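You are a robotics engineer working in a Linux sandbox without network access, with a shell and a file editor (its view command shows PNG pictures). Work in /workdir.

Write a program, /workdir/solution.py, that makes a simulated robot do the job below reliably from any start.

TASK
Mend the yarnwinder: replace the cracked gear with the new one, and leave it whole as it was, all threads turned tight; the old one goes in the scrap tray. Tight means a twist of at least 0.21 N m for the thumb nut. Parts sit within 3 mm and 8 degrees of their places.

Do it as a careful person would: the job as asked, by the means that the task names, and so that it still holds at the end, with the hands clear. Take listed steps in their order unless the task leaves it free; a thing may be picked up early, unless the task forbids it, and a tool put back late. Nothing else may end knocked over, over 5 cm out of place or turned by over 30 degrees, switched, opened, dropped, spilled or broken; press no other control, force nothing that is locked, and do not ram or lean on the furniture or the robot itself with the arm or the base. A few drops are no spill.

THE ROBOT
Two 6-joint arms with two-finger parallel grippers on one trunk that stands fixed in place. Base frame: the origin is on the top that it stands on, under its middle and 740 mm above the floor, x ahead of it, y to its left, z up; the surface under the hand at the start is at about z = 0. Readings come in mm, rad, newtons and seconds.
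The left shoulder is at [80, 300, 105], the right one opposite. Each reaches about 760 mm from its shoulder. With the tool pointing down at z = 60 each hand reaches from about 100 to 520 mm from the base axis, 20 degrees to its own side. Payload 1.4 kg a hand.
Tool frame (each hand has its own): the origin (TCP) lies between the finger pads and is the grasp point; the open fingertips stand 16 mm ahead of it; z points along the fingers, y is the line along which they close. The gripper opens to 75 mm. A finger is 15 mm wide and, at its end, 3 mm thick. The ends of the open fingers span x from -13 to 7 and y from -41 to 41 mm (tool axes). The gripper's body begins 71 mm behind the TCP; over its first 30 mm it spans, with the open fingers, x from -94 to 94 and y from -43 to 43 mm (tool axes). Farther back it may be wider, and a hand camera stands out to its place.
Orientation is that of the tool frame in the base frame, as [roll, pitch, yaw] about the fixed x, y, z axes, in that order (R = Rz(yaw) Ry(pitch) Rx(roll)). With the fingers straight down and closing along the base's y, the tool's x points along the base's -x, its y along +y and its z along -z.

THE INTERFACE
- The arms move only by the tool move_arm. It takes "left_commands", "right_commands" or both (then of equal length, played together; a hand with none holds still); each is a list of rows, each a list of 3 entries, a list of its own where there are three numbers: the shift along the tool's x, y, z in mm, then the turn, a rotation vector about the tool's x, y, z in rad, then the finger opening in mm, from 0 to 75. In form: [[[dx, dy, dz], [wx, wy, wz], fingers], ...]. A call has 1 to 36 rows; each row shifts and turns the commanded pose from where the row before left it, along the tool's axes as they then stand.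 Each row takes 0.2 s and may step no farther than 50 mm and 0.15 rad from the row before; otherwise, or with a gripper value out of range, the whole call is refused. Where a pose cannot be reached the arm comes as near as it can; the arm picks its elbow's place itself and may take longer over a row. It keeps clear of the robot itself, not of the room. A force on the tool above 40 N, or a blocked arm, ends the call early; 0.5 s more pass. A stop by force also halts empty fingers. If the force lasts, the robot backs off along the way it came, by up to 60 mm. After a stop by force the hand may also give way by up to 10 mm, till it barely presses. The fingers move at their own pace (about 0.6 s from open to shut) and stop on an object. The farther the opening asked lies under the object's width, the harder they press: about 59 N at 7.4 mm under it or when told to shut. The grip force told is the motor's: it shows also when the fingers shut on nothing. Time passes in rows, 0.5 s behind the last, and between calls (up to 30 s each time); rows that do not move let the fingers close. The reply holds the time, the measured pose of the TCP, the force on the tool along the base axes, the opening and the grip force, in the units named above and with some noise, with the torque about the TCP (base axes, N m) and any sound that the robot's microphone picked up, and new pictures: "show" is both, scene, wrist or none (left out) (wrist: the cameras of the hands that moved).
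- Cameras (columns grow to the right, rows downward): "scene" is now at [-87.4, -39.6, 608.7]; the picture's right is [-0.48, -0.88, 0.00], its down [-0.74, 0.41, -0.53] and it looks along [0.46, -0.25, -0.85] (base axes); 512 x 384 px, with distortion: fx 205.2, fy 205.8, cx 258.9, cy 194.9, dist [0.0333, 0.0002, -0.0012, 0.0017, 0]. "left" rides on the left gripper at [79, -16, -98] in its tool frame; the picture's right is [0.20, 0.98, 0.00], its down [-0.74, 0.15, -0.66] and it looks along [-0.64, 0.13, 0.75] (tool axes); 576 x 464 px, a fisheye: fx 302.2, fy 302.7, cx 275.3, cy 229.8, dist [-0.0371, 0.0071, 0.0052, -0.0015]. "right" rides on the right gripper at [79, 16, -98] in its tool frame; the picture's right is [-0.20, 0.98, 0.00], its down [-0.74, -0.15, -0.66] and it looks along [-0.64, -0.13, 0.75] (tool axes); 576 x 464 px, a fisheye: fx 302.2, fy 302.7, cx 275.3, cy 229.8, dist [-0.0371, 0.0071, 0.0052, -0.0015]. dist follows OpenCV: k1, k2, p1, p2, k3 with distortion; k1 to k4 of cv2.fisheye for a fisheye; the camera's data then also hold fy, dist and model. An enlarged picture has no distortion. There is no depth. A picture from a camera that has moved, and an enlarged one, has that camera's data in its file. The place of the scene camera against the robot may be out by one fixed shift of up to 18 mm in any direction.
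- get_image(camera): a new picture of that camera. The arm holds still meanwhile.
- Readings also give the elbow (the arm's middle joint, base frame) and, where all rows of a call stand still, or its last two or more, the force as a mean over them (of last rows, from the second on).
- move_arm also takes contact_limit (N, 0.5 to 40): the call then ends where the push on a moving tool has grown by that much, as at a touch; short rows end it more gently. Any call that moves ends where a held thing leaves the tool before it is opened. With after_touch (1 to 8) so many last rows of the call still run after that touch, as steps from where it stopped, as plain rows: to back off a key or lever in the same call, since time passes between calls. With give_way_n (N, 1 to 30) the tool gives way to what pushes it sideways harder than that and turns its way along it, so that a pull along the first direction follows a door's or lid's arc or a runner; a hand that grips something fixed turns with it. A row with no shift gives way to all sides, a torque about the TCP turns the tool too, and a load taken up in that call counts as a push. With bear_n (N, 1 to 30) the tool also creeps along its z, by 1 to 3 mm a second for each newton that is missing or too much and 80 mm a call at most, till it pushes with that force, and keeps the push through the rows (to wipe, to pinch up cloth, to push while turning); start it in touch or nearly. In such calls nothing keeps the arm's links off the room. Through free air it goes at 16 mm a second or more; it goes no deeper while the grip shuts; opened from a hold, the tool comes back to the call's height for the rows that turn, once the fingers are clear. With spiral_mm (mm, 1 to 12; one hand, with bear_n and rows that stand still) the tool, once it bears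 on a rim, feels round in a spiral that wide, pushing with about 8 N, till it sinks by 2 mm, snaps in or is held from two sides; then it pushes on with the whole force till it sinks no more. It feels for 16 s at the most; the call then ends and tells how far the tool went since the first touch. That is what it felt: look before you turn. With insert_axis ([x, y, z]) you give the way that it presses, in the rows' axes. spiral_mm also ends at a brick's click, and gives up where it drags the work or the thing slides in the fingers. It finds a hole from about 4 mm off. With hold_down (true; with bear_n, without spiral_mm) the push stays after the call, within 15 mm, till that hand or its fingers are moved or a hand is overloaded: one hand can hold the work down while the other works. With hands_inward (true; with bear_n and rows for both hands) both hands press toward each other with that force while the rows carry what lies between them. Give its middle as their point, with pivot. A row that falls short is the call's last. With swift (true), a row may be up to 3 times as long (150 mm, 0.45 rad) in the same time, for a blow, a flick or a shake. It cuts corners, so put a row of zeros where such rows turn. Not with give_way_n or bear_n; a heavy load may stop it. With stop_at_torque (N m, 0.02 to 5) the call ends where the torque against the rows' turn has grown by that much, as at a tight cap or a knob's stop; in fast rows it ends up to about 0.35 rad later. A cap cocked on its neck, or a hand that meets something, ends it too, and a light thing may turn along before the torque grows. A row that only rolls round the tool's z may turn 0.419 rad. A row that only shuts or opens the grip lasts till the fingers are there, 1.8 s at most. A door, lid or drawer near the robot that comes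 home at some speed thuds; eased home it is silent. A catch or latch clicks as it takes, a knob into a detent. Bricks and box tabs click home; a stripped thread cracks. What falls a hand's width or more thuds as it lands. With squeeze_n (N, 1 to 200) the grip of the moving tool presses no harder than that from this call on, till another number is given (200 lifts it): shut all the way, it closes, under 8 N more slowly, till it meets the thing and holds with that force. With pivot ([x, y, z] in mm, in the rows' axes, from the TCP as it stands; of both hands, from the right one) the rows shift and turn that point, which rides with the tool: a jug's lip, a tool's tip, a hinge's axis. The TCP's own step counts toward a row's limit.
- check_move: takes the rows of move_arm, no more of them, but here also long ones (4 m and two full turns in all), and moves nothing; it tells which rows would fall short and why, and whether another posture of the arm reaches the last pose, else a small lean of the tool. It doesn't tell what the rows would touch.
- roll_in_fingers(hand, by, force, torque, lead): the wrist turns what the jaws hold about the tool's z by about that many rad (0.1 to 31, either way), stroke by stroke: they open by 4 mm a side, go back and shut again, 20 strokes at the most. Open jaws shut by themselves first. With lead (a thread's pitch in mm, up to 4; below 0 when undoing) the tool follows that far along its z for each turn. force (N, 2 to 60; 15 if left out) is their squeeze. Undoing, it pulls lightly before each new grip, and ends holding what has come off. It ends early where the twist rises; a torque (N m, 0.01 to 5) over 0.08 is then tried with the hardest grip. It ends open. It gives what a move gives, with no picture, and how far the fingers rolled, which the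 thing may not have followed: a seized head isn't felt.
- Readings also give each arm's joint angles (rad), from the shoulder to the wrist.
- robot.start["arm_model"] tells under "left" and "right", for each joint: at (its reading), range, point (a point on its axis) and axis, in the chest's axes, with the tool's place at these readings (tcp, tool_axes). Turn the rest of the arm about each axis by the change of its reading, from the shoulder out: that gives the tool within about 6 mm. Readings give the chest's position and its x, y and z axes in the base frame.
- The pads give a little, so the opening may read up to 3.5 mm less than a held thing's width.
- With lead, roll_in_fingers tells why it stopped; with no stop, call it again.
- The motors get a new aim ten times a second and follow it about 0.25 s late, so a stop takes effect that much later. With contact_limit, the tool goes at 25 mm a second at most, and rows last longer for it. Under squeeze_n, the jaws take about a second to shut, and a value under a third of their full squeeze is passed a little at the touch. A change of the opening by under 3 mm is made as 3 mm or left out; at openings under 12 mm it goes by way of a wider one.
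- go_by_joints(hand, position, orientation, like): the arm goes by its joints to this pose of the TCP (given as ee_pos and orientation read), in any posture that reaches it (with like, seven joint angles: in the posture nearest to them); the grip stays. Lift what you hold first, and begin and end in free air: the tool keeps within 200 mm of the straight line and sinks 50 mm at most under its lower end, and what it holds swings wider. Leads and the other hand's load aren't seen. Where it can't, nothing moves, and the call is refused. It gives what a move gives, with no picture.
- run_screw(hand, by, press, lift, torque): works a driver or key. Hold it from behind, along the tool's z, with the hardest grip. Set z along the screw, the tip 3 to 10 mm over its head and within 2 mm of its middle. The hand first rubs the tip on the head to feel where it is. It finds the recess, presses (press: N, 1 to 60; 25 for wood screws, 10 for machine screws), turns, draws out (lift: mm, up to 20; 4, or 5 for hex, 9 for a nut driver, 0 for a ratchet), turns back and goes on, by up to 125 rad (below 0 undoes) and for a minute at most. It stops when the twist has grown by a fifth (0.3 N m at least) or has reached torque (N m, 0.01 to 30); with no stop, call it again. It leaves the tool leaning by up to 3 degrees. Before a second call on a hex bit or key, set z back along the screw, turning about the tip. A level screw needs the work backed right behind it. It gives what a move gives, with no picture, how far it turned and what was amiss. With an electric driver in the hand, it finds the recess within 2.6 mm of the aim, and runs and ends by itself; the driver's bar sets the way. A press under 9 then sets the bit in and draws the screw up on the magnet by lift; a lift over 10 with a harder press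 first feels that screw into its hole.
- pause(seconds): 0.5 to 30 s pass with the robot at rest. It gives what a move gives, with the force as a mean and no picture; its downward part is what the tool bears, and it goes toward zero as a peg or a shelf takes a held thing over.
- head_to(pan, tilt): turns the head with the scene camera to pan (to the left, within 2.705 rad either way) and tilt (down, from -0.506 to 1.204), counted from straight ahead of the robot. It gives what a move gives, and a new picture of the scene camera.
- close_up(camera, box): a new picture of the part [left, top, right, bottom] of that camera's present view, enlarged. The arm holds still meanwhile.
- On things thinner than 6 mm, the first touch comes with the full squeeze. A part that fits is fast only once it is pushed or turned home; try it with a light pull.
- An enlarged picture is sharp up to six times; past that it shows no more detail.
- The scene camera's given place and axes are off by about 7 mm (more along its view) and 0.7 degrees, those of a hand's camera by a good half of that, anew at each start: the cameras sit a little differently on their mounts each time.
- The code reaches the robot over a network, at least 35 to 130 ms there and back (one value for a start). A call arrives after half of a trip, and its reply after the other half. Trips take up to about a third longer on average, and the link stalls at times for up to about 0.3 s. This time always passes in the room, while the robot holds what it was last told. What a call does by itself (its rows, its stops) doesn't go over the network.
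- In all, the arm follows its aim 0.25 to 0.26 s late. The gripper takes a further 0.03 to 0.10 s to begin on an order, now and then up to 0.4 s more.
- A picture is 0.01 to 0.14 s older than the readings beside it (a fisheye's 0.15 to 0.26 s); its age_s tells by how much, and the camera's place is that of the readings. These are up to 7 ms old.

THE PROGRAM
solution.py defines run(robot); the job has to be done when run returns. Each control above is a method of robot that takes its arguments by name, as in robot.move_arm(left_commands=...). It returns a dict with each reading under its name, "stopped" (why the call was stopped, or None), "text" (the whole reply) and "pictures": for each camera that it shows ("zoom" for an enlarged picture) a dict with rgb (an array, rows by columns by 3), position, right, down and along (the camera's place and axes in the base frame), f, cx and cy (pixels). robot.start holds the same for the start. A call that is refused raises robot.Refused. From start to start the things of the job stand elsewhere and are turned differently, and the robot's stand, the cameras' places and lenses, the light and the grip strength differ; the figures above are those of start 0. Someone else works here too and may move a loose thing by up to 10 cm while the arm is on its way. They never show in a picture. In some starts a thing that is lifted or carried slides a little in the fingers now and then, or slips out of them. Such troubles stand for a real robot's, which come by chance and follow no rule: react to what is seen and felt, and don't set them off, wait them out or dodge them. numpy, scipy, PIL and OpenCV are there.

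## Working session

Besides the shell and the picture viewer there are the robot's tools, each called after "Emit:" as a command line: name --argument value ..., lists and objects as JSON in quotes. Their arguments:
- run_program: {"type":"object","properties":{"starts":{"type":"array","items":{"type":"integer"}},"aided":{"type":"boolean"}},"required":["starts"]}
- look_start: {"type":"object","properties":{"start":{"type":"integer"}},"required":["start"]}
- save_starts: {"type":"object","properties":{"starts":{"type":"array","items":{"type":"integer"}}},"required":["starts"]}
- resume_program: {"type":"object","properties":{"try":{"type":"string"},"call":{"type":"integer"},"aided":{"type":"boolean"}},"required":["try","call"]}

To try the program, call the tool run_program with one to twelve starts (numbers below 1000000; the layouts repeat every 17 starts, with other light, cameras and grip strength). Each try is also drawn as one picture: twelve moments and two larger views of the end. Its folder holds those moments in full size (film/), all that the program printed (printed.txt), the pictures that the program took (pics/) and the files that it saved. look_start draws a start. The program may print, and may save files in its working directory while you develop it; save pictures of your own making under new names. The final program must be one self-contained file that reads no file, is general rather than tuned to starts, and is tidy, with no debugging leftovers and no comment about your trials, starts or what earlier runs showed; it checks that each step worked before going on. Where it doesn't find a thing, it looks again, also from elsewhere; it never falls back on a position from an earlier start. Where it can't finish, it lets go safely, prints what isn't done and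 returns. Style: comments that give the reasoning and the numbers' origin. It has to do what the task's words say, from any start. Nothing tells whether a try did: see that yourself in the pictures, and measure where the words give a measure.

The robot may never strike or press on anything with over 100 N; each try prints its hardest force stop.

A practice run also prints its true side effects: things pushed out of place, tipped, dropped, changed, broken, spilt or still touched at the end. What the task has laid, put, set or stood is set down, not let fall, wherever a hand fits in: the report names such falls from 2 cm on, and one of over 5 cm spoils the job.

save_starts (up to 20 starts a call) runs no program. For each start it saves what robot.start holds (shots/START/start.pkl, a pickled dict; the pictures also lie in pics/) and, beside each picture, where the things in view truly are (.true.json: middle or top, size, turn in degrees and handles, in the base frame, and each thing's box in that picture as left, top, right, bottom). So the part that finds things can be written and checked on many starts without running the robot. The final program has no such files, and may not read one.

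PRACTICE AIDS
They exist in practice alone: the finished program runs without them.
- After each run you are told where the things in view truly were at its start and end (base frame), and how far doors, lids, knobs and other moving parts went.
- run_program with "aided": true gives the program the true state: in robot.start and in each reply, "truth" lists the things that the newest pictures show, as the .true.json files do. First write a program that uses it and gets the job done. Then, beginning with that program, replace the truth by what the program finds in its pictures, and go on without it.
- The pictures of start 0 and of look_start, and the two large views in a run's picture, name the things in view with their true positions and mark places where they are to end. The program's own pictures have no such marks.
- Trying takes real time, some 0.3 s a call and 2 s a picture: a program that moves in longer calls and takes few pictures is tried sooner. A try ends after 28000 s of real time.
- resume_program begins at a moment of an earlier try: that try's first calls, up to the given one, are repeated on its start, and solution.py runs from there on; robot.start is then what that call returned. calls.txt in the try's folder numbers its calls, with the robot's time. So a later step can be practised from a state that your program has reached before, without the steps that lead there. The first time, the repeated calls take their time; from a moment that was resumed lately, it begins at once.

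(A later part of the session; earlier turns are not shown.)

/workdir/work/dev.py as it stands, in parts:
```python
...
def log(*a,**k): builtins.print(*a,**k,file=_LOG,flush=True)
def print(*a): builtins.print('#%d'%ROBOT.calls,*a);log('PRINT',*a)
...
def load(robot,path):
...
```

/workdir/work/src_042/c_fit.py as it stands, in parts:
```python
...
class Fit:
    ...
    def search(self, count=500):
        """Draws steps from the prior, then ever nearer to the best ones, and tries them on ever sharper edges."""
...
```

Emit:
run_program --starts '[75,76,77,78,79,80,81,82,83,92,95,96]' --aided true

```text
start 75: the program ran to its end; ended at 1467 s after 868 calls; force stops 0; side effects: none; picture: runs/042_start75/film.png
truly, at the start (base frame, mm): new gear middle [165.0, 120.0, 32.0], turned -33.0 degrees; double gear middle [220.0, -130.0, 38.0], turned -90.0 degrees; bridge bar middle [220.0, -130.0, 62.0], turned -90.0 degrees; crank middle [203.0, -78.0, 91.0], turned -90.0 degrees; yarn cone middle [220.0, -175.0, 112.0], turned -90.0 degrees; thumb nut middle [220.0, -5.0, 74.0], turned -90.0 degrees; thumb nut middle [220.0, -255.0, 74.0], turned -90.0 degrees; axle cap middle [220.0, -78.0, 93.0], turned -90.0 degrees; cracked gear middle [220.0, -78.0, 52.0], turned -90.0 degrees; scrap top [260.0, -500.0, 4.0], turned -90.0 degrees; scrap tray middle [260.0, -500.0, 14.0], turned -90.0 degrees; leaflet middle [451.0, -28.0, 133.0], turned -101.0 degrees
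truly, at the end (base frame, mm): new gear middle [220.0, -78.0, 52.0], turned -34.0 degrees; double gear middle [220.0, -130.0, 38.0], turned -111.0 degrees; bridge bar middle [220.0, -131.0, 61.0], turned -90.0 degrees; crank middle [203.0, -78.0, 91.0], turned -91.0 degrees; yarn cone middle [220.0, -175.0, 112.0], turned -90.0 degrees; thumb nut middle [220.0, -5.0, 74.0], turned 33.0 degrees; thumb nut middle [220.0, -255.0, 74.0], turned 150.0 degrees; axle cap middle [220.0, -78.0, 93.0], turned -90.0 degrees; cracked gear middle [265.0, -503.0, 36.0], turned 179.0 degrees; scrap top [260.0, -500.0, 4.0], turned -90.0 degrees; scrap tray middle [260.0, -500.0, 14.0], turned -90.0 degrees
#865 The yarnwinder is mended.

start 76: the program ran to its end; ended at 1162 s after 655 calls; force stops 0; side effects: none; picture: runs/042_start76/film.png
truly, at the start (base frame, mm): new gear middle [325.0, 143.0, 32.0], turned -140.0 degrees; double gear middle [320.0, -130.0, 38.0], turned -90.0 degrees; bridge bar middle [320.0, -130.0, 62.0], turned -90.0 degrees; crank middle [303.0, -78.0, 91.0], turned -90.0 degrees; yarn cone middle [320.0, -175.0, 112.0], turned -90.0 degrees; thumb nut middle [320.0, -5.0, 74.0], turned -90.0 degrees; thumb nut middle [320.0, -255.0, 74.0], turned -90.0 degrees; axle cap middle [320.0, -78.0, 93.0], turned -90.0 degrees; cracked gear middle [320.0, -78.0, 52.0], turned -90.0 degrees; scrap top [360.0, -500.0, 4.0], turned -90.0 degrees; scrap tray middle [360.0, -500.0, 14.0], turned -90.0 degrees; leaflet middle [604.0, -22.0, 133.0], turned -99.0 degrees
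truly, at the end (base frame, mm): new gear middle [320.0, -78.0, 52.0], turned -154.0 degrees; double gear middle [320.0, -130.0, 38.0], turned -108.0 degrees; bridge bar middle [320.0, -131.0, 61.0], turned -90.0 degrees; crank middle [303.0, -78.0, 91.0], turned -92.0 degrees; yarn cone middle [320.0, -175.0, 112.0], turned -66.0 degrees; thumb nut middle [320.0, -5.0, 74.0], turned 169.0 degrees; thumb nut middle [320.0, -255.0, 75.0], turned -63.0 degrees; axle cap middle [320.0, -78.0, 93.0], turned -150.0 degrees; cracked gear middle [368.0, -503.0, 36.0], turned -151.0 degrees; scrap top [360.0, -500.0, 4.0], turned -90.0 degrees; scrap tray middle [360.0, -500.0, 14.0], turned -90.0 degrees
#652 The yarnwinder is mended.

start 77: the program ran to its end; ended at 1161 s after 636 calls; force stops 0; side effects: none; picture: runs/042_start77/film.png
truly, at the start (base frame, mm): new gear middle [193.0, 217.0, 32.0], turned 48.0 degrees; double gear middle [320.0, -80.0, 38.0], turned -90.0 degrees; bridge bar middle [320.0, -80.0, 62.0], turned -90.0 degrees; crank middle [303.0, -28.0, 91.0], turned -90.0 degrees; yarn cone middle [320.0, -125.0, 112.0], turned -90.0 degrees; thumb nut middle [320.0, 45.0, 74.0], turned -90.0 degrees; thumb nut middle [320.0, -205.0, 74.0], turned -90.0 degrees; axle cap middle [320.0, -28.0, 93.0], turned -90.0 degrees; cracked gear middle [320.0, -28.0, 52.0], turned -90.0 degrees; scrap top [360.0, -450.0, 4.0], turned -90.0 degrees; scrap tray middle [360.0, -450.0, 14.0], turned -90.0 degrees; leaflet middle [587.0, -1.0, 133.0], turned -94.0 degrees
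truly, at the end (base frame, mm): new gear middle [320.0, -28.0, 52.0], turned -89.0 degrees; double gear middle [320.0, -79.0, 38.0], turned -92.0 degrees; cone pinion middle [320.0, -125.0, 52.0], turned -92.0 degrees; bridge bar middle [320.0, -79.0, 61.0], turned -90.0 degrees; crank middle [303.0, -28.0, 91.0], turned -89.0 degrees; yarn cone middle [320.0, -125.0, 112.0], turned -92.0 degrees; thumb nut middle [320.0, 45.0, 74.0], turned 2.0 degrees; thumb nut middle [320.0, -205.0, 74.0], turned -87.0 degrees; axle cap middle [320.0, -28.0, 93.0], turned -89.0 degrees; cracked gear middle [362.0, -453.0, 36.0], turned 179.0 degrees; scrap top [360.0, -450.0, 4.0], turned -90.0 degrees; scrap tray middle [360.0, -450.0, 14.0], turned -90.0 degrees
#634 The yarnwinder is mended.

start 78: the program ran to its end; ended at 1436 s after 907 calls; force stops 0; side effects: none; picture: runs/042_start78/film.png
truly, at the start (base frame, mm): new gear middle [91.0, -135.0, 32.0], turned -50.0 degrees; double gear middle [220.0, -130.0, 38.0], turned -90.0 degrees; bridge bar middle [220.0, -130.0, 62.0], turned -90.0 degrees; crank middle [203.0, -78.0, 91.0], turned -90.0 degrees; yarn cone middle [220.0, -175.0, 112.0], turned -90.0 degrees; thumb nut middle [220.0, -5.0, 74.0], turned -90.0 degrees; thumb nut middle [220.0, -255.0, 74.0], turned -90.0 degrees; axle cap middle [220.0, -78.0, 93.0], turned -90.0 degrees; cracked gear middle [220.0, -78.0, 52.0], turned -90.0 degrees; scrap top [260.0, -500.0, 4.0], turned -90.0 degrees; leaflet middle [411.0, -104.0, 133.0], turned -88.0 degrees; scrap tray middle [260.0, -500.0, 14.0], turned -90.0 degrees
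truly, at the end (base frame, mm): new gear middle [220.0, -78.0, 52.0], turned -146.0 degrees; double gear middle [220.0, -130.0, 38.0], turned -35.0 degrees; cone pinion middle [220.0, -176.0, 52.0], turned 167.0 degrees; bridge bar middle [219.0, -130.0, 61.0], turned -90.0 degrees; crank middle [203.0, -78.0, 91.0], turned -89.0 degrees; yarn cone middle [220.0, -176.0, 112.0], turned -68.0 degrees; thumb nut middle [220.0, -5.0, 74.0], turned -85.0 degrees; thumb nut middle [220.0, -255.0, 74.0], turned -95.0 degrees; axle cap middle [220.0, -78.0, 93.0], turned -151.0 degrees; cracked gear middle [262.0, -504.0, 36.0], turned -180.0 degrees; scrap top [260.0, -500.0, 4.0], turned -90.0 degrees; scrap tray middle [260.0, -500.0, 14.0], turned -90.0 degrees; leaflet middle [411.0, -104.0, 133.0], turned -88.0 degrees
#904 The yarnwinder is mended.

start 79: the program ran to its end; ended at 1386 s after 784 calls; force stops 0; side effects: none; picture: runs/042_start79/film.png
truly, at the start (base frame, mm): new gear middle [238.0, 146.0, 32.0], turned -118.0 degrees; double gear middle [220.0, -80.0, 38.0], turned -90.0 degrees; bridge bar middle [220.0, -80.0, 62.0], turned -90.0 degrees; crank middle [203.0, -28.0, 91.0], turned -90.0 degrees; yarn cone middle [220.0, -125.0, 112.0], turned -90.0 degrees; thumb nut middle [220.0, 45.0, 74.0], turned -90.0 degrees; thumb nut middle [220.0, -205.0, 74.0], turned -90.0 degrees; axle cap middle [220.0, -28.0, 93.0], turned -90.0 degrees; cracked gear middle [220.0, -28.0, 52.0], turned -90.0 degrees; scrap top [260.0, -450.0, 4.0], turned -90.0 degrees; scrap tray middle [260.0, -450.0, 14.0], turned -90.0 degrees; leaflet middle [495.0, -39.0, 133.0], turned -102.0 degrees
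truly, at the end (base frame, mm): new gear middle [220.0, -28.0, 52.0], turned -90.0 degrees; double gear middle [220.0, -79.0, 38.0], turned -90.0 degrees; cone pinion middle [220.0, -125.0, 52.0], turned -91.0 degrees; bridge bar middle [220.0, -81.0, 61.0], turned -90.0 degrees; crank middle [203.0, -28.0, 91.0], turned -91.0 degrees; yarn cone middle [220.0, -125.0, 112.0], turned -91.0 degrees; thumb nut middle [220.0, 45.0, 74.0], turned 26.0 degrees; thumb nut middle [220.0, -205.0, 74.0], turned 169.0 degrees; axle cap middle [220.0, -28.0, 93.0], turned -119.0 degrees; cracked gear middle [265.0, -454.0, 36.0], turned 179.0 degrees; scrap top [260.0, -450.0, 4.0], turned -90.0 degrees; scrap tray middle [260.0, -450.0, 14.0], turned -90.0 degrees
#258 Setback: there is no clear way for the right hand.
#682 Setback: the crank does not sit on its seat.
#782 The yarnwinder is mended.

start 80: the program ran to its end; ended at 1130 s after 611 calls; force stops 0; side effects: none; picture: runs/042_start80/film.png
truly, at the start (base frame, mm): new gear middle [282.0, -3.0, 32.0], turned 10.0 degrees; double gear middle [320.0, -230.0, 38.0], turned -90.0 degrees; bridge bar middle [320.0, -230.0, 62.0], turned -90.0 degrees; crank middle [303.0, -178.0, 91.0], turned -90.0 degrees; yarn cone middle [320.0, -275.0, 112.0], turned -90.0 degrees; thumb nut middle [320.0, -105.0, 74.0], turned -90.0 degrees; thumb nut middle [320.0, -355.0, 74.0], turned -90.0 degrees; axle cap middle [320.0, -178.0, 93.0], turned -90.0 degrees; cracked gear middle [320.0, -178.0, 52.0], turned -90.0 degrees; scrap top [360.0, -600.0, 4.0], turned -90.0 degrees; leaflet middle [565.0, -285.0, 133.0], turned -91.0 degrees; scrap tray middle [360.0, -600.0, 14.0], turned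 -90.0 degrees
truly, at the end (base frame, mm): new gear middle [320.0, -178.0, 52.0], turned -30.0 degrees; double gear middle [320.0, -229.0, 38.0], turned -92.0 degrees; cone pinion middle [320.0, -275.0, 52.0], turned -90.0 degrees; bridge bar middle [320.0, -231.0, 61.0], turned -90.0 degrees; crank middle [303.0, -178.0, 91.0], turned -89.0 degrees; yarn cone middle [320.0, -275.0, 112.0], turned -90.0 degrees; thumb nut middle [320.0, -105.0, 74.0], turned -66.0 degrees; thumb nut middle [320.0, -355.0, 74.0], turned -80.0 degrees; axle cap middle [320.0, -178.0, 93.0], turned -91.0 degrees; cracked gear middle [360.0, -595.0, 36.0], turned -153.0 degrees; scrap top [360.0, -600.0, 4.0], turned -90.0 degrees; scrap tray middle [360.0, -600.0, 14.0], turned -90.0 degrees; leaflet middle [565.0, -285.0, 133.0], turned -91.0 degrees
#608 The yarnwinder is mended.

start 81: the program ran to its end; ended at 1311 s after 703 calls; force stops 0; side effects: none; picture: runs/042_start81/film.png
truly, at the start (base frame, mm): new gear middle [126.0, 46.0, 32.0], turned -71.0 degrees; double gear middle [270.0, -130.0, 38.0], turned -90.0 degrees; bridge bar middle [270.0, -130.0, 62.0], turned -90.0 degrees; crank middle [253.0, -78.0, 91.0], turned -90.0 degrees; yarn cone middle [270.0, -175.0, 112.0], turned -90.0 degrees; thumb nut middle [270.0, -5.0, 74.0], turned -90.0 degrees; thumb nut middle [270.0, -255.0, 74.0], turned -90.0 degrees; axle cap middle [270.0, -78.0, 93.0], turned -90.0 degrees; cracked gear middle [270.0, -78.0, 52.0], turned -90.0 degrees; scrap top [310.0, -500.0, 4.0], turned -90.0 degrees; leaflet middle [456.0, -144.0, 133.0], turned -98.0 degrees; scrap tray middle [310.0, -500.0, 14.0], turned -90.0 degrees
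truly, at the end (base frame, mm): new gear middle [270.0, -78.0, 52.0], turned -91.0 degrees; double gear middle [270.0, -129.0, 38.0], turned -58.0 degrees; cone pinion middle [270.0, -175.0, 52.0], turned -154.0 degrees; bridge bar middle [269.0, -129.0, 61.0], turned -90.0 degrees; crank middle [253.0, -77.0, 91.0], turned -92.0 degrees; yarn cone middle [269.0, -175.0, 112.0], turned -92.0 degrees; thumb nut middle [270.0, -5.0, 74.0], turned -80.0 degrees; thumb nut middle [270.0, -255.0, 75.0], turned -78.0 degrees; axle cap middle [270.0, -78.0, 93.0], turned -120.0 degrees; cracked gear middle [312.0, -506.0, 36.0], turned 178.0 degrees; scrap top [310.0, -500.0, 4.0], turned -90.0 degrees; scrap tray middle [310.0, -500.0, 14.0], turned -90.0 degrees; leaflet middle [456.0, -144.0, 133.0], turned -98.0 degrees
#132 Setback: the right arm did not get there: out of reach.
#262 Setback: the new gear is not where it was.
#600 Setback: the crank does not sit on its seat.
#701 The yarnwinder is mended.

start 82: the program ran to its end; ended at 1138 s after 620 calls; force stops 0; side effects: none; picture: runs/042_start82/film.png
truly, at the start (base frame, mm): new gear middle [234.0, 170.0, 32.0], turned 84.0 degrees; double gear middle [270.0, -130.0, 38.0], turned -90.0 degrees; bridge bar middle [270.0, -130.0, 62.0], turned -90.0 degrees; crank middle [253.0, -78.0, 91.0], turned -90.0 degrees; yarn cone middle [270.0, -175.0, 112.0], turned -90.0 degrees; thumb nut middle [270.0, -5.0, 74.0], turned -90.0 degrees; thumb nut middle [270.0, -255.0, 74.0], turned -90.0 degrees; axle cap middle [270.0, -78.0, 93.0], turned -90.0 degrees; cracked gear middle [270.0, -78.0, 52.0], turned -90.0 degrees; scrap top [310.0, -500.0, 4.0], turned -90.0 degrees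; leaflet middle [485.0, -81.0, 133.0], turned -86.0 degrees; scrap tray middle [310.0, -500.0, 14.0], turned -90.0 degrees
truly, at the end (base frame, mm): new gear middle [270.0, -78.0, 52.0], turned 85.0 degrees; double gear middle [270.0, -130.0, 38.0], turned -114.0 degrees; cone pinion middle [270.0, -175.0, 52.0], turned -35.0 degrees; bridge bar middle [270.0, -129.0, 61.0], turned -90.0 degrees; crank middle [253.0, -77.0, 91.0], turned -93.0 degrees; yarn cone middle [271.0, -176.0, 112.0], turned -93.0 degrees; thumb nut middle [270.0, -5.0, 74.0], turned -59.0 degrees; thumb nut middle [270.0, -255.0, 74.0], turned -87.0 degrees; axle cap middle [270.0, -78.0, 93.0], turned -120.0 degrees; cracked gear middle [311.0, -505.0, 36.0], turned 178.0 degrees; scrap top [310.0, -500.0, 4.0], turned -90.0 degrees; scrap tray middle [310.0, -500.0, 14.0], turned -90.0 degrees
#618 The yarnwinder is mended.

start 83: the program ran to its end; ended at 1300 s after 743 calls; force stops 0; side effects: none; picture: runs/042_start83/film.png
truly, at the start (base frame, mm): new gear middle [377.0, 291.0, 32.0], turned 156.0 degrees; double gear middle [320.0, -30.0, 38.0], turned -90.0 degrees; bridge bar middle [320.0, -30.0, 62.0], turned -90.0 degrees; crank middle [303.0, 22.0, 91.0], turned -90.0 degrees; yarn cone middle [320.0, -75.0, 112.0], turned -90.0 degrees; thumb nut middle [320.0, 95.0, 74.0], turned -90.0 degrees; thumb nut middle [320.0, -155.0, 74.0], turned -90.0 degrees; axle cap middle [320.0, 22.0, 93.0], turned -90.0 degrees; cracked gear middle [320.0, 22.0, 52.0], turned -90.0 degrees; scrap top [360.0, -400.0, 4.0], turned -90.0 degrees; scrap tray middle [360.0, -400.0, 14.0], turned -90.0 degrees; leaflet middle [527.0, -68.0, 133.0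], turned -95.0 degrees
truly, at the end (base frame, mm): new gear middle [320.0, 22.0, 52.0], turned 93.0 degrees; double gear middle [320.0, -30.0, 38.0], turned -31.0 degrees; cone pinion middle [320.0, -75.0, 52.0], turned 153.0 degrees; bridge bar middle [320.0, -30.0, 61.0], turned -90.0 degrees; crank middle [303.0, 22.0, 91.0], turned -90.0 degrees; yarn cone middle [320.0, -75.0, 112.0], turned -92.0 degrees; thumb nut middle [320.0, 95.0, 74.0], turned -58.0 degrees; thumb nut middle [320.0, -155.0, 75.0], turned -54.0 degrees; axle cap middle [320.0, 22.0, 93.0], turned -89.0 degrees; cracked gear middle [361.0, -403.0, 36.0], turned -147.0 degrees; scrap top [360.0, -400.0, 4.0], turned -90.0 degrees; scrap tray middle [360.0, -400.0, 14.0], turned -90.0 degrees
#64 moved
#64 Setback: something has been moved.
#740 The yarnwinder is mended.

start 92: the program ran to its end; ended at 1404 s after 815 calls; force stops 0; side effects: none; picture: runs/042_start92/film.png
truly, at the start (base frame, mm): new gear middle [165.0, 120.0, 32.0], turned -33.0 degrees; double gear middle [220.0, -130.0, 38.0], turned -90.0 degrees; bridge bar middle [220.0, -130.0, 62.0], turned -90.0 degrees; crank middle [203.0, -78.0, 91.0], turned -90.0 degrees; yarn cone middle [220.0, -175.0, 112.0], turned -90.0 degrees; thumb nut middle [220.0, -5.0, 74.0], turned -90.0 degrees; thumb nut middle [220.0, -255.0, 74.0], turned -90.0 degrees; axle cap middle [220.0, -78.0, 93.0], turned -90.0 degrees; cracked gear middle [220.0, -78.0, 52.0], turned -90.0 degrees; scrap top [260.0, -500.0, 4.0], turned -90.0 degrees; scrap tray middle [260.0, -500.0, 14.0], turned -90.0 degrees; leaflet middle [451.0, -28.0, 133.0], turned -101.0 degrees
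truly, at the end (base frame, mm): new gear middle [220.0, -78.0, 52.0], turned -87.0 degrees; double gear middle [220.0, -130.0, 38.0], turned -70.0 degrees; cone pinion middle [220.0, -175.0, 52.0], turned -160.0 degrees; bridge bar middle [220.0, -130.0, 61.0], turned -90.0 degrees; crank middle [203.0, -78.0, 91.0], turned -89.0 degrees; yarn cone middle [220.0, -175.0, 112.0], turned -155.0 degrees; thumb nut middle [220.0, -5.0, 74.0], turned 27.0 degrees; thumb nut middle [220.0, -255.0, 74.0], turned -94.0 degrees; axle cap middle [220.0, -78.0, 93.0], turned -90.0 degrees; cracked gear middle [260.0, -503.0, 36.0], turned -180.0 degrees; scrap top [260.0, -500.0, 4.0], turned -90.0 degrees; scrap tray middle [260.0, -500.0, 14.0], turned -90.0 degrees
#379 Setback: the double gear is not where it was.
#812 The yarnwinder is mended.

start 95: the program ran to its end; ended at 1626 s after 1042 calls; force stops 0; side effects: none; picture: runs/042_start95/film.png
truly, at the start (base frame, mm): new gear middle [91.0, -135.0, 32.0], turned -50.0 degrees; double gear middle [220.0, -130.0, 38.0], turned -90.0 degrees; bridge bar middle [220.0, -130.0, 62.0], turned -90.0 degrees; crank middle [203.0, -78.0, 91.0], turned -90.0 degrees; yarn cone middle [220.0, -175.0, 112.0], turned -90.0 degrees; thumb nut middle [220.0, -5.0, 74.0], turned -90.0 degrees; thumb nut middle [220.0, -255.0, 74.0], turned -90.0 degrees; axle cap middle [220.0, -78.0, 93.0], turned -90.0 degrees; cracked gear middle [220.0, -78.0, 52.0], turned -90.0 degrees; scrap top [260.0, -500.0, 4.0], turned -90.0 degrees; leaflet middle [411.0, -104.0, 133.0], turned -88.0 degrees; scrap tray middle [260.0, -500.0, 14.0], turned -90.0 degrees
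truly, at the end (base frame, mm): new gear middle [220.0, -78.0, 52.0], turned -34.0 degrees; double gear middle [220.0, -130.0, 38.0], turned 72.0 degrees; cone pinion middle [220.0, -175.0, 52.0], turned -96.0 degrees; bridge bar middle [219.0, -129.0, 61.0], turned -90.0 degrees; crank middle [203.0, -77.0, 91.0], turned -92.0 degrees; yarn cone middle [220.0, -175.0, 112.0], turned -92.0 degrees; thumb nut middle [220.0, -5.0, 74.0], turned -65.0 degrees; thumb nut middle [220.0, -255.0, 74.0], turned -96.0 degrees; axle cap middle [220.0, -78.0, 93.0], turned -90.0 degrees; cracked gear middle [261.0, -507.0, 36.0], turned 150.0 degrees; scrap top [260.0, -500.0, 4.0], turned -90.0 degrees; scrap tray middle [260.0, -500.0, 14.0], turned -90.0 degrees; leaflet middle [411.0, -104.0, 133.0], turned -88.0 degrees
#458 Setback: the bridge bar is not where it was.
#598 Setback: the bridge bar does not go down to its seat.
#1039 The yarnwinder is mended.

start 96: the program ran to its end; ended at 1141 s after 636 calls; force stops 0; side effects: none; picture: runs/042_start96/film.png
truly, at the start (base frame, mm): new gear middle [238.0, 146.0, 32.0], turned -118.0 degrees; double gear middle [220.0, -80.0, 38.0], turned -90.0 degrees; bridge bar middle [220.0, -80.0, 62.0], turned -90.0 degrees; crank middle [203.0, -28.0, 91.0], turned -90.0 degrees; yarn cone middle [220.0, -125.0, 112.0], turned -90.0 degrees; thumb nut middle [220.0, 45.0, 74.0], turned -90.0 degrees; thumb nut middle [220.0, -205.0, 74.0], turned -90.0 degrees; axle cap middle [220.0, -28.0, 93.0], turned -90.0 degrees; cracked gear middle [220.0, -28.0, 52.0], turned -90.0 degrees; scrap top [260.0, -450.0, 4.0], turned -90.0 degrees; scrap tray middle [260.0, -450.0, 14.0], turned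 -90.0 degrees; leaflet middle [495.0, -39.0, 133.0], turned -102.0 degrees
truly, at the end (base frame, mm): new gear middle [220.0, -28.0, 52.0], turned -93.0 degrees; double gear middle [220.0, -79.0, 38.0], turned -11.0 degrees; cone pinion middle [220.0, -125.0, 52.0], turned -65.0 degrees; bridge bar middle [219.0, -81.0, 61.0], turned -90.0 degrees; crank middle [203.0, -27.0, 91.0], turned -92.0 degrees; yarn cone middle [219.0, -125.0, 112.0], turned 179.0 degrees; thumb nut middle [220.0, 45.0, 74.0], turned -70.0 degrees; thumb nut middle [220.0, -205.0, 74.0], turned -66.0 degrees; axle cap middle [220.0, -28.0, 93.0], turned -92.0 degrees; cracked gear middle [265.0, -454.0, 36.0], turned 180.0 degrees; scrap top [260.0, -450.0, 4.0], turned -90.0 degrees; scrap tray middle [260.0, -450.0, 14.0], turned -90.0 degrees
#634 The yarnwinder is mended.
```

```bash
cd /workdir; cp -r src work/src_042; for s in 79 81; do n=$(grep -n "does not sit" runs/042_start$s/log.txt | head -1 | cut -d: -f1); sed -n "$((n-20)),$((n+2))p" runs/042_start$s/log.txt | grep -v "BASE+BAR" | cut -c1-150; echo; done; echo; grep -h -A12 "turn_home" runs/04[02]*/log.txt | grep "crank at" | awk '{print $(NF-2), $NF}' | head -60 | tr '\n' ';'
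```

```text
   lift       #664 t1234 r [114.8  40.2  53.8] yaw 91 lean 1 r-c [ 0.3  1.2 -4.6 -0.2 -0.1  0.2] F [-0.  1. -3.] Mz 0.01 w 29.2
   travel     #665 t1240 r [216.4 -25.5 119.4] yaw 1 lean 1 r-c [ 0.2  0.5 -0.8 -0.1 -0.   0.2] F [3. 4. 1.] Mz 0.03 w 29.2
      fit219 CRANK q0.85 len144 [ 0.2  0.1 -0.2 -0.3  0.   0.1]
      #667 crank at [213.9 -25.  102.1] est-true [ 0.9  0.6 -1.7] yaw 0.6/1 tilt 0.1/1
      fit221 CRANK q0.85 len143 [ 0.1  0.1 -0.2 -0.3  0.   0.2]
      #671 crank at [214.6 -26.4 100.5] est-true [ 1.6  0.4 -1.2] yaw -0.2/0 tilt 0.1/1
   aim        #673 t1245 r [216.4 -27.  114.7] yaw 0 lean 1 r-c [ 0.3  0.1 -0.  -0.3  0.2 -0.1] F [2. 3. 2.] Mz 0.01 w 29.2
   touch      #674 t1248 r [216.7 -26.1  86. ] yaw 0 lean 1 r-c [ 0.6  0.9  1.8 -0.1 -0.1 -0. ] F [0. 0. 2.] Mz 0.0 w 29.2
         above seat -1.1 est-true [-0.2  0.6 -2. ] yaw -0.2/0 tilt 0.3/1
   bear       #675 t1249 r [216.4 -26.4  85.3] yaw 0 lean 1 r-c [0. 0. 0. 0. 0. 0.] F [2. 1. 8.] Mz 0.03 w 29.2
         above seat -1.8 est-true [ 0.6  0.3 -1.7] yaw -0.2/0 tilt 0.4/1
      fit223 CRANK q0.89 len151 [ 0.1 -0.1 -0.3 -0.1  0.4  0.4]
      #678 crank at [215.2 -26.4  69.3] est-true [ 1.3  0.4 -0.4] yaw -0.7/0 tilt 0.9/1
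   turn_home  #678 t1250 r [217.2 -26.3  86.1] yaw 0 lean 1 r-c [-0.4  0.1 -1.2  0.1 -0.1  0.1] F [3. 3. 4.] Mz 0.0 w 29.2
      fit225 CRANK q0.87 len139 [ 0.   0.9  2.3  0.5 -2.9 -0.1]
      #682 crank at [214.4 -25.9  72.3] est-true [-0.6  1.   1.7] yaw -0.8/0 tilt 3.0/5
PRINT Setback: the crank does not sit on its seat.
   TROUBLE    #682 t1254 r [217.6 -25.6 122.1] yaw 0 lean 1 r-c [ 0.1  0.3 -1.7 -0.  -0.1  0.1] F [-0. -1. -3.] Mz -0.01 w 46.1
   LOST crank at [214. -26.  72.]

      fit220 CRANK q0.87 len155 [ 0.1 -0.1 -0.1  0.2  0.2  0. ]
      #581 crank at [271.4 -93.9 102.4] est-true [ 0.2 -0.9  1.6] yaw -1.2/-1 tilt 0.4/1
      fit222 CRANK q0.85 len154 [ 0.1  0.1 -0.1 -0.1 -0.  -0.1]
      #587 crank at [273.6 -90.1 100.3] est-true [ 0.5 -0.6  0.5] yaw -0.0/0 tilt 0.2/1
   aim        #589 t1166 r [273.  -91.5 114.9] yaw 33 lean 11 r-c [-0.1 -1.1 -1.3 -0.1  0.5 -0.4] F [-2. -2. -2.] Mz -0.05 w 29.1
   touch      #590 t1168 r [272.5 -90.9  98.8] yaw 33 lean 11 r-c [0. 0. 0. 0. 0. 0.] F [-2. -4. -0.] Mz 0.03 w 29.1
         above seat 11.3 est-true [-0.2  0.1  0.5] yaw 0.3/0 tilt 0.2/1
   bear       #591 t1172 r [272.6 -90.8  87.4] yaw 33 lean 11 r-c [0. 0. 0. 0. 0. 0.] F [-1. -2.  6.] Mz -0.06 w 29.1
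         above seat -0.1 est-true [-0.1 -0.7  0.1] yaw -0.1/-1 tilt 0.1/1
   bear       #592 t1174 r [272.6 -90.8  87.4] yaw 33 lean 11 r-c [0. 0. 0. 0. 0. 0.] F [-1. -1.  7.] Mz -0.06 w 29.1
         above seat -0.1 est-true [-0.1 -0.7  0.1] yaw -0.0/0 tilt 0.1/1
      fit224 CRANK q0.83 len138 [ 0.2  0.1 -0.3 -0.1  0.4 -0.1]
      #596 crank at [272.1 -91.3  70.8] est-true [ 0.1 -0.8  1.1] yaw -0.0/0 tilt 0.3/1
   turn_home  #596 t1176 r [273.  -90.9  88. ] yaw 33 lean 11 r-c [-0.   0.2 -2.2  0.  -0.   0.1] F [-0. -1.  4.] Mz -0.07 w 29.1
      fit226 CRANK q0.78 len134 [-0.1 -0.3  2.2 -0.7 -2.4 -0.8]
      #600 crank at [272.5 -91.9  72.2] est-true [-0.5 -0.8  1.7] yaw -0.8/-1 tilt 2.5/5
PRINT Setback: the crank does not sit on its seat.
   TROUBLE    #600 t1180 r [275.4 -87.7 122.1] yaw 33 lean 11 r-c [ 1.   0.9 -1.7  0.1 -0.1 -0. ] F [-0. -0. -2.] Mz -0.07 w 46.1
   LOST crank at [272. -92.  72.]


-0.4/-1 3.2/5;5.1/5 3.9/5;0.8/0 3.2/5;0.6/1 1.3/3;-4.1/-5 3.3/5;-5.5/-6 3.5/5;0.1/0 3.4/5;1.2/2 3.3/5;-0.3/-1 3.2/5;[320. 72.];-1.3/-1 3.7/5;-0.6/0 3.0/5;-1.7/-1 0.8/5;-4.4/-5 0.5/5;-3.9/-4 3.3/5;0.4/1 3.5/5;5.5/6 3.7/5;-0.8/0 3.0/5;[214. 72.];0.9/0 3.6/5;0.3/0 3.3/5;0.3/0 1.6/5;-0.8/-1 2.5/5;[272. 72.];-1.0/-1 3.7/5;-1.0/-2 3.2/5;-4.6/-5 3.2/5;6.7/7 0.7/5;3.6/4 3.5/5;-0.8/-1 3.5/5;-3.0/-3 3.2/5;
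```

```bash
cd /workdir; n=$(grep -n "did not get there" runs/042_start81/log.txt | head -1 | cut -d: -f1); sed -n "$((n-6)),$((n+6))p" runs/042_start81/log.txt | cut -c1-330; echo; n=$(grep -n "does not go down" runs/042_start95/log.txt | head -1 | cut -d: -f1); sed -n "$((n-110)),$((n+70))p" runs/042_start95/log.txt | grep -v "fit[0-9]" | grep "aim\|above\|bar at\|PRINT\|FOUND\|travel" | cut -c1-120 | head -70
```

```text
   stroke     #127 t236 r [279.5 -21.3  93.3] yaw 156 lean 11 r-c [ 2.5 -1.1 -1.8 -0.8 -0.7 -1.7] F [-2. -6. -1.] Mz -0.02 w 28.8
      fit57 BASE+BAR q0.87 len317 [-1.2  0.2  0.1  0.   0.3  0.1]
      fit58 NUT q0.94 len137 [-1.8 -0.8 -1.2 -2.1 -0.3 -9.5]
      #131 left nut at [271.3 -14.   99.6] est-true [ 0.6 -0.5  1.1] yaw 10.0/123 tilt 1.0/1
   lift       #131 t240 r [279.6 -17.4 117. ] yaw 156 lean 12 r-c [ 1.3  3.2 -2.2  0.1 -0.3 -1.3] F [-3. -4. -3.] Mz -0.07 w 28.8
      [132 move_arm] right hand out of reach, approached as far as the arm can: row 4 (row 4: joint 6 at its end (1 is at the shoulder); short by 12.0 mm and 0.105 rad)
PRINT Setback: the right arm did not get there: out of reach.
   TROUBLE    #132 t243 r [274.3 -40.2 118.9] yaw 169 lean 12 r-c [0. 0. 0. 0. 0. 0.] F [-2. -2. -2.] Mz -0.07 w 28.8
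== checkpoint t132 call 132 t 242.7
      fit59 BASE+BAR q0.87 len360 [ 1.  -0.9 -0.  -0.1  0.   0. ]
      fit60 NUT q0.90 len132 [-0.3 -0.2  0.4 -0.2 -0.2 -0.6]
      #135 left nut at [263.9 -37.2 118.8] est-true [ 0.4 -0.7  0.3] yaw 23.3/136 tilt 1.7/1
   lift       #135 t245 r [273.3 -39.1 136.4] yaw 169 lean 12 r-c [-0.1  0.2  0.5  0.1 -0.1  0.2] F [-3. -4. -3.] Mz 0.01 w 28.8

   travel     #489 t770 l [176.5 189.1  59.2] yaw -113 lean 20 r-c [-0.2  1.2  0.2  0.2  0.2 -0. ] F [ 0. -2.  2.] Mz 0.
      #490 bridge bar at [175.7 182.9  -1.5] est-true [-0.7  1.3 -2. ] yaw -22.4/-23 tilt 0.3/0
      #493 bridge bar at [175.8 183.1  -1.1] est-true [-0.6  1.4 -1.6] yaw -22.4/-23 tilt 0.2/0
      #499 bridge bar at [177.8 181.3  40.3] est-true [-0.6  0.7 -0.2] yaw -22.6/-23 tilt 0.6/0
   travel     #500 t786 l [ 208.3 -119.2  124.1] yaw -90 lean 20 r-c [-0.8  0.7  0.9  0.1  0.   0.2] F [-3.  7. -4.] Mz 
   travel     #501 t787 l [ 148.9 -120.7  121.6] yaw -91 lean 20 r-c [-0.6 -0.1 -0.9  0.1  0.1 -0.4] F [ 2. -7.  1.] Mz 
   travel     #503 t790 l [ 210.4 -118.3  124.6] yaw -90 lean 20 r-c [ 0.   1.1  0.3  0.1 -0.   0.3] F [ 1. -4.  1.] Mz 
      #505 bridge bar at [ 210.6 -121.7  106.9] est-true [ 3.1 -0.2 -0.6] yaw 0.7/1 tilt 0.3/0
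      #510 bridge bar at [ 210.4 -124.9   99.9] est-true [ 3.  -0.3 -1.6] yaw 0.3/0 tilt 0.3/0
   aim        #514 t798 l [ 210.3 -120.5  113.5] yaw -91 lean 20 r-c [-0.9 -1.  -2.3  0.   0.4 -0.4] F [ 3. -8.  2.] Mz 
         above seat 29.8 est-true [ 3.  -0.3 -1.7] yaw -0.2/0 tilt 0.3/0
         above seat 27.5 est-true [ 1.8 -0.6 -2. ] yaw -0.2/-1 tilt 1.1/0
         above seat 28.2 est-true [ 1.5 -0.9 -1.3] yaw -0.3/-1 tilt 1.5/1
         above seat 27.1 est-true [ 1.8 -0.9 -2.4] yaw -0.1/-1 tilt 1.5/1
         above seat 28.3 est-true [ 1.4 -0.7 -2.2] yaw -0.3/-1 tilt 1.6/1
         above seat 27.6 est-true [ 2.7 -0.  -2.9] yaw 0.1/0 tilt 2.3/1
         above seat 29.4 est-true [ 2.3  0.  -2.1] yaw -0.1/0 tilt 2.0/0
         above seat 26.8 est-true [ 3.4  0.1 -3.7] yaw -0.1/-1 tilt 2.6/1
         above seat 27.7 est-true [ 3.2 -0.4 -2.8] yaw -0.1/-1 tilt 2.9/1
         above seat 26.9 est-true [ 3.2  0.1 -3.6] yaw -0.0/-1 tilt 3.3/1
      #533 bridge bar at [ 212.7 -133.   106.2] est-true [ 3.3 -0.4 -2.3] yaw -0.3/-1 tilt 0.7/1
   travel     #534 t834 l [ 210.4 -115.4  114.3] yaw -90 lean 22 r-c [ 0.   2.  -2.6  0.7  0.   0. ] F [ 1. -5.  0.] Mz 
   travel     #535 t837 l [ 149.4 -118.8  119.3] yaw -91 lean 23 r-c [-0.4  0.5 -1.2  0.2  0.  -0.3] F [ 2. -7.  1.] Mz 
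   travel     #537 t840 l [ 210.9 -119.2  122.3] yaw -90 lean 23 r-c [ 0.2  0.6 -0.   0.1  0.   0.2] F [ 2. -6.  1.] Mz 
      #539 bridge bar at [ 211.  -123.   106.1] est-true [ 2.6 -0.5 -0.4] yaw 0.6/0 tilt 0.2/0
      #544 bridge bar at [ 210.5 -125.   100.9] est-true [ 2.1 -0.5 -1.6] yaw 0.4/0 tilt 0.1/0
   aim        #548 t847 l [ 211.1 -121.2  113. ] yaw -90 lean 24 r-c [ 1.3 -2.   0.6 -0.3 -0.   0.3] F [-0.  3. -4.] Mz 
         above seat 38.0 est-true [ 2.7 -0.5 -0.5] yaw -0.0/0 tilt 0.4/0
         above seat 27.9 est-true [ 1.6 -0.1 -2.6] yaw -0.5/0 tilt 1.1/0
         above seat 28.4 est-true [ 1.7 -0.8 -2.1] yaw -0.4/0 tilt 1.1/0
         above seat 27.7 est-true [ 1.8 -0.8 -2.8] yaw -0.6/-1 tilt 1.7/0
         above seat 28.5 est-true [ 1.3  0.  -2. ] yaw -0.7/-1 tilt 1.6/0
         above seat 27.3 est-true [ 2.3  0.2 -3.2] yaw -0.6/-1 tilt 2.2/0
         above seat 28.2 est-true [ 2.2 -0.4 -2.4] yaw -0.5/-1 tilt 1.6/0
         above seat 27.1 est-true [ 3.2  0.7 -3.4] yaw -0.2/0 tilt 2.2/0
         above seat 27.6 est-true [ 2.9  0.3 -2.9] yaw -0.2/0 tilt 2.4/0
         above seat 26.9 est-true [ 3.1  0.3 -3.6] yaw -0.1/0 tilt 2.8/0
      #567 bridge bar at [ 212.  -133.6  106.6] est-true [ 2.6 -0.1 -0.9] yaw -0.1/0 tilt 0.4/0
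   travel     #568 t883 l [ 210.3 -117.7  113.8] yaw -90 lean 25 r-c [-0.   1.1 -2.2  0.6  0.1  0.1] F [ 3. -6.  1.] Mz 
   travel     #569 t885 l [ 149.6 -118.5  118.5] yaw -91 lean 26 r-c [-0.3  0.7 -1.   0.2 -0.  -0.4] F [ 2. -6.  1.] Mz 
   travel     #571 t887 l [ 212.  -122.2  123.5] yaw -89 lean 27 r-c [ 0.7 -0.6  1.  -0.2 -0.1  0.4] F [-3.  6. -4.] Mz 
      #573 bridge bar at [ 212.2 -126.6  108.4] est-true [ 3.8  0.  -2.1] yaw 0.8/1 tilt 0.9/1
      #577 bridge bar at [ 210.3 -124.5  101.4] est-true [ 2.9  0.1 -1.1] yaw 0.6/0 tilt 0.6/1
   aim        #581 t894 l [ 209.5 -119.7  109.6] yaw -90 lean 26 r-c [-2.6  1.3 -1.8  0.5  0.7  0.1] F [ 3. -8.  0.] Mz 
         above seat 29.4 est-true [ 2.1 -0.1 -2.1] yaw -0.2/0 tilt 0.1/0
         above seat 27.3 est-true [ 2.5  1.  -3.2] yaw -0.2/0 tilt 1.0/0
         above seat 28.2 est-true [ 2.5  0.8 -2.3] yaw -0.1/0 tilt 0.9/0
         above seat 26.7 est-true [ 1.5  0.4 -3.8] yaw -0.4/-1 tilt 1.3/0
         above seat 28.0 est-true [ 1.7 -0.4 -2.5] yaw -0.4/-1 tilt 1.4/0
         above seat 26.9 est-true [ 2.6  1.1 -3.6] yaw -0.3/-1 tilt 2.3/0
         above seat 28.0 est-true [ 2.4  0.9 -2.5] yaw -0.3/-1 tilt 2.1/0
         above seat 26.6 est-true [ 3.   1.1 -3.9] yaw -0.3/-1 tilt 2.3/0
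      #598 bridge bar at [ 209.1 -130.7  105.7] est-true [ 2.7 -0.3 -1.8] yaw -0.3/-1 tilt 1.0/1
PRINT Setback: the bridge bar does not go down to its seat.
      #601 bridge bar at [ 209.  -130.9  112.4] est-true [ 2.6 -0.4 -1.1] yaw -0.9/-1 tilt 0.6/1
   travel     #602 t930 l [166.  123.6  78.2] yaw -112 lean 19 r-c [0.4 0.6 0.6 0.3 0.1 0.1] F [ 1. -3.  0.] Mz 0.04 w 4
      #613 bridge bar at [165.  121.3  64. ] est-true [-0.3  0.6 -0.5] yaw -21.8/-22 tilt 10.3/10
         above seat -43.1 est-true [-0.9  0.5 -0.7] yaw -22.5/-22 tilt 10.0/5
      #618 bridge bar at [164.3 124.2  -1. ] est-true [ 0.3  0.5 -1.5] yaw -22.5/-22 tilt 0.0/0
   travel     #621 t949 l [115.2 183.4 168.4] yaw -60 lean 10 r-c [ 0.4  0.2 -0.3 -0.2 -0.  -0.4] F [ 1.  0. -2.] Mz -0.
   travel     #632 t953 l [112.7 186.3 154.8] yaw -60 lean 9 r-c [-0.6  1.4  0.2  0.2  0.2 -0.1] F [ 1. -1.  2.] Mz -0.1
      #634 bridge bar at [164.3 124.4  -0.5] est-true [ 0.3  0.6 -1. ] yaw -22.3/-22 tilt 0.4/0
   travel     #635 t956 l [ 91.2 143.1 153.8] yaw -25 lean 10 r-c [ 0.5 -0.6 -0.1 -0.  -0.2 -0. ] F [ 1.  3. -3.] Mz -0.
      #637 bridge bar at [164.1 124.5   0.1] est-true [ 0.1  0.7 -0.4] yaw -22.4/-22 tilt 0.5/0
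   travel     #638 t960 l [156.  200.8 154.2] yaw -93 lean 10 r-c [ 0.  -0.1 -0.2  0.  -0.2  0.4] F [-2. -0. -2.] Mz 0.0
      #640 bridge bar at [164.3 123.1  -1.7] est-true [ 0.3 -0.7 -2.2] yaw -22.2/-22 tilt 0.2/0
   FOUND bridge bar [164.3 123.1   0. ] est-true [ 0.3 -0.7 -0.5] yaw -22.2/-22 tilt 0.0/0
   travel     #648 t964 l [163.5 129.6  59. ] yaw -112 lean 19 r-c [-1.   1.1  0.1  0.3  0.   0.2] F [1. 0. 2.] Mz 0.11 
      #649 bridge bar at [164.4 123.8  -1.1] est-true [ 0.3  0.  -1.6] yaw -22.4/-22 tilt 0.0/0
      #652 bridge bar at [163.8 124.3  -0.7] est-true [-0.2  0.5 -1.2] yaw -22.2/-22 tilt 0.1/0
```

```bash
cd /workdir; cat > /tmp/b.py <<'EOF'
import glob,re
for f in sorted(glob.glob('/workdir/runs/0[234]*/log.txt')):
    L=open(f).read().split('\n');on=False;out=[];last=None;n=0
    if not any('===== 0 survey' in l for l in L[:2]): continue
    snap=sum('heard: snap' in l for l in L);tr=[]
    for l in L:
        if l.startswith('====='): on='put_on bridge bar' in l
        if not on: continue
        if 'bridge bar at' in l and 'est-true' in l: last=re.search(r'est-true (\[.*?\])',l).group(1)
        if l.startswith('   travel'): tr.append(re.search(r'\[ *([-\d.]+) +([-\d.]+)',l).groups())
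        if l.startswith('   aim'):
            m=re.search(r't\d+ (\w) .*yaw (-?\d+) lean (\d+)',l);out.append('%s y%s l%s past(%.0f,%.0f) %s'%(*m.groups(),float(tr[-2][0])-float(tr[-1][0]),float(tr[-2][1])-float(tr[-1][1]),re.sub(' +',' ',last)))
        if l.startswith('   bear'): n+=1
    if out and f.split('/')[-2][:3]>='034': print(f.split('/')[-2],'snaps',snap,'bears',n,' | '.join(out[:2]))
EOF
python3 /tmp/b.py; python3 - <<'EOF'
import json,glob
t=json.load(open(glob.glob('/workdir/shots/0/pics/*scene.true.json')[0]));t=t if isinstance(t,list) else t['things']
print([(x['name'],x.get('tilt')) for x in t])
EOF
grep -h "heard" runs/04[02]*/log.txt | sed 's/.*heard/heard/' | cut -c1-40 | sort | uniq -c
```

```text
034_start54 snaps 1 bears 2 r y90 l0 past(-58,2) [ 0.6 -0.7 -0.6]
034_start55 snaps 1 bears 2 l y-90 l20 past(-62,0) [ 0. 0.6 -1.4]
034_start56 snaps 1 bears 1 l y-90 l20 past(-60,1) [ 2.1 0.5 -0.8]
034_start57 snaps 1 bears 2 r y91 l0 past(-59,-2) [ 0.7 -0.3 -0.9]
034_start59 snaps 1 bears 2 r y91 l1 past(-59,-2) [ 0.6 -0.7 -0.5]
034_start60 snaps 1 bears 1 r y90 l0 past(-60,-3) [-0.2 -0.2 -0.3]
034_start61 snaps 0 bears 2 l y-90 l20 past(-61,3) [ 2. 0.8 -0.6]
034_start63 snaps 1 bears 2 r y90 l0 past(-59,-2) [-0. -1.4 -0.5]
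034_start64 snaps 1 bears 3 l y-90 l20 past(-61,2) [ 1.9 0.2 -0.8]
040_start24 snaps 0 bears 1 r y90 l0 past(-42,-0) [ 0.9 -1.1 -0.1]
040_start62 snaps 1 bears 2 l y-90 l10 past(-62,0) [ 0.4 -0.6 -1.6]
040_start66 snaps 1 bears 2 l y-90 l20 past(-62,0) [1.8 1.6 0.3]
040_start67 snaps 1 bears 7 l y-91 l20 past(-62,1) [ 0.8 0. -1. ] | l y-90 l13 past(-63,2) [ 0.3 0.7 -0.8]
040_start68 snaps 1 bears 1 r y90 l1 past(-57,1) [ 0.7 -1. -0.4]
040_start69 snaps 1 bears 6 l y-90 l20 past(-63,4) [ 1.9 2.2 -1.8]
040_start70 snaps 1 bears 2 l y-90 l20 past(-59,-4) [ 0.7 -0.6 -3. ]
040_start71 snaps 1 bears 1 r y90 l0 past(-61,1) [ 0.3 -0. -0.7]
040_start72 snaps 1 bears 1 l y-91 l20 past(-64,2) [ 0.1 -0.2 -1.3]
040_start73 snaps 1 bears 5 l y-91 l10 past(-60,0) [ 1.3 1.7 -0.4]
040_start74 snaps 1 bears 1 r y91 l0 past(-57,1) [ 0.6 0. -0.7]
042_start75 snaps 1 bears 2 r y90 l0 past(-57,0) [ 0.7 -1.2 -0. ]
042_start76 snaps 1 bears 2 r y90 l0 past(-60,-1) [-0.3 -0.9 -0.2]
042_start77 snaps 1 bears 1 r y90 l0 past(-58,-1) [ 0.4 0.5 -0.6]
042_start78 snaps 1 bears 7 l y-90 l20 past(-61,4) [ 3.1 0.6 -2.2] | l y-90 l22 past(-63,1) [ 1. -0.7 -1.9]
042_start79 snaps 1 bears 1 r y91 l0 past(-59,-2) [ 0.3 0.5 -0.4]
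042_start80 snaps 1 bears 2 r y90 l1 past(-54,2) [ 0.5 -0.2 -1.3]
042_start81 snaps 1 bears 7 l y-90 l20 past(-60,2) [ 2.2 0.7 -0.8] | l y-91 l23 past(-63,3) [ 0.5 -0. -1.7]
042_start82 snaps 1 bears 2 l y-90 l21 past(-60,-2) [ 1.6 -0.2 -0.1]
042_start83 snaps 1 bears 6 l y-91 l20 past(-62,0) [ 1. 0.2 -0.5] | l y-91 l22 past(-63,3) [ 1.6 0.7 -0.5]
042_start92 snaps 1 bears 1 r y91 l0 past(-60,-1) [ 0.3 -0.7 -0.7]
042_start95 snaps 1 bears 16 l y-91 l20 past(-62,-2) [ 3. -0.3 -1.6] | l y-90 l24 past(-62,0) [ 2.1 -0.5 -1.6]
042_start96 snaps 1 bears 1 r y89 l0 past(-58,3) [ 1.1 -0.9 -0.7]
[('new gear', 0), ('double gear', 0), ('bridge bar', 0), ('crank', 1), ('yarn cone', 0), ('thumb nut', 0), ('thumb nut', 0), ('axle cap', 0), ('cracked gear', 0), ('scrap', None), ('scrap tray', 0), ('leaflet', 0)]
     23 heard: pop
     22 heard: snap
```

```bash
cd /workdir; for f in runs/04[02]*/log.txt; do grep -A60 "point_crank" $f | grep "crank at" | tail -1 | awk '{printf "%s %s; ", $(NF-2), $NF}'; done; echo; for f in runs/04[02]*/log.txt; do grep -A200 "put_on yarn cone" $f | grep "cone at" | tail -1 | awk '{printf "%s; ", $NF}'; done; echo;  for f in runs/04[02]*/log.txt; do sed -n '/put_on axle cap/,/checkpoint 15/p' $f | grep "cap at" | tail -1 | awk '{printf "%s; ", $NF}'; done; echo; grep -h "twist  " runs/042*/log.txt | wc -l; for f in runs/042*/log.txt; do awk '/twist  /{m=$(NF-2);t=1;next} t&&!/twist  /{printf "%s ",m;t=0}' $f; echo -n "| "; done; echo; grep -h "stroke  " runs/042*/log.txt | awk '{print $(NF-2)}' | sort -n | tail -5 | tr '\n' ' '
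```

```text
-0.2/-1 0.7/2; 0.6/0 1.1/2; -0.2/0 0.5/2; -1.7/-2 0.9/2; -1.0/-1 0.3/1; -1.7/-2 0.4/2; 2.7/3 0.4/2; 1.6/1 0.6/2; 0.8/1 0.7/2; 0.4/0 0.9/2; -1.2/-1 0.4/2; -0.9/-1 0.5/2; 1.3/1 0.7/2; 1.2/1 0.9/2; -0.6/-1 0.5/2; 1.2/1 0.8/2; -1.1/-2 0.6/2; -2.6/-3 0.6/2; 0.8/0 0.9/2; 0.6/0 0.5/2; -1.4/-2 0.3/1; -1.5/-2 0.6/2; 
0.5/0; 0.3/0; 0.2/0; 0.3/0; 0.3/0; 0.7/0; 0.5/0; 0.4/0; 0.1/0; 0.5/0; 0.4/0; 0.5/0; 0.0/0; 0.2/0; 0.5/0; 0.3/0; 0.6/0; 0.5/0; 0.3/0; 0.3/0; 0.5/0; 0.5/0; 
0.2/0; 0.3/0; 0.2/0; 0.3/0; 0.2/0; 0.2/0; 0.1/0; 0.5/0; 0.4/0; 0.3/0; 0.2/0; 0.2/0; 0.2/0; 0.2/0; 0.4/0; 0.2/0; 0.3/0; 0.3/0; 0.2/0; 0.2/0; 0.3/0; 0.4/0; 
174
0.1 0.48 0.47 0.48 | 0.57 0.54 | 0.57 0.55 | 0.57 0.1 0.52 | 0.42 0.47 0.43 0.54 | 0.59 0.56 | 0.57 0.54 | 0.58 0.55 | 0.54 0.59 | 0.54 0.56 | 0.63 0.55 | 0.58 0.54 | 
0.12 0.12 0.12 0.13 0.14 
```

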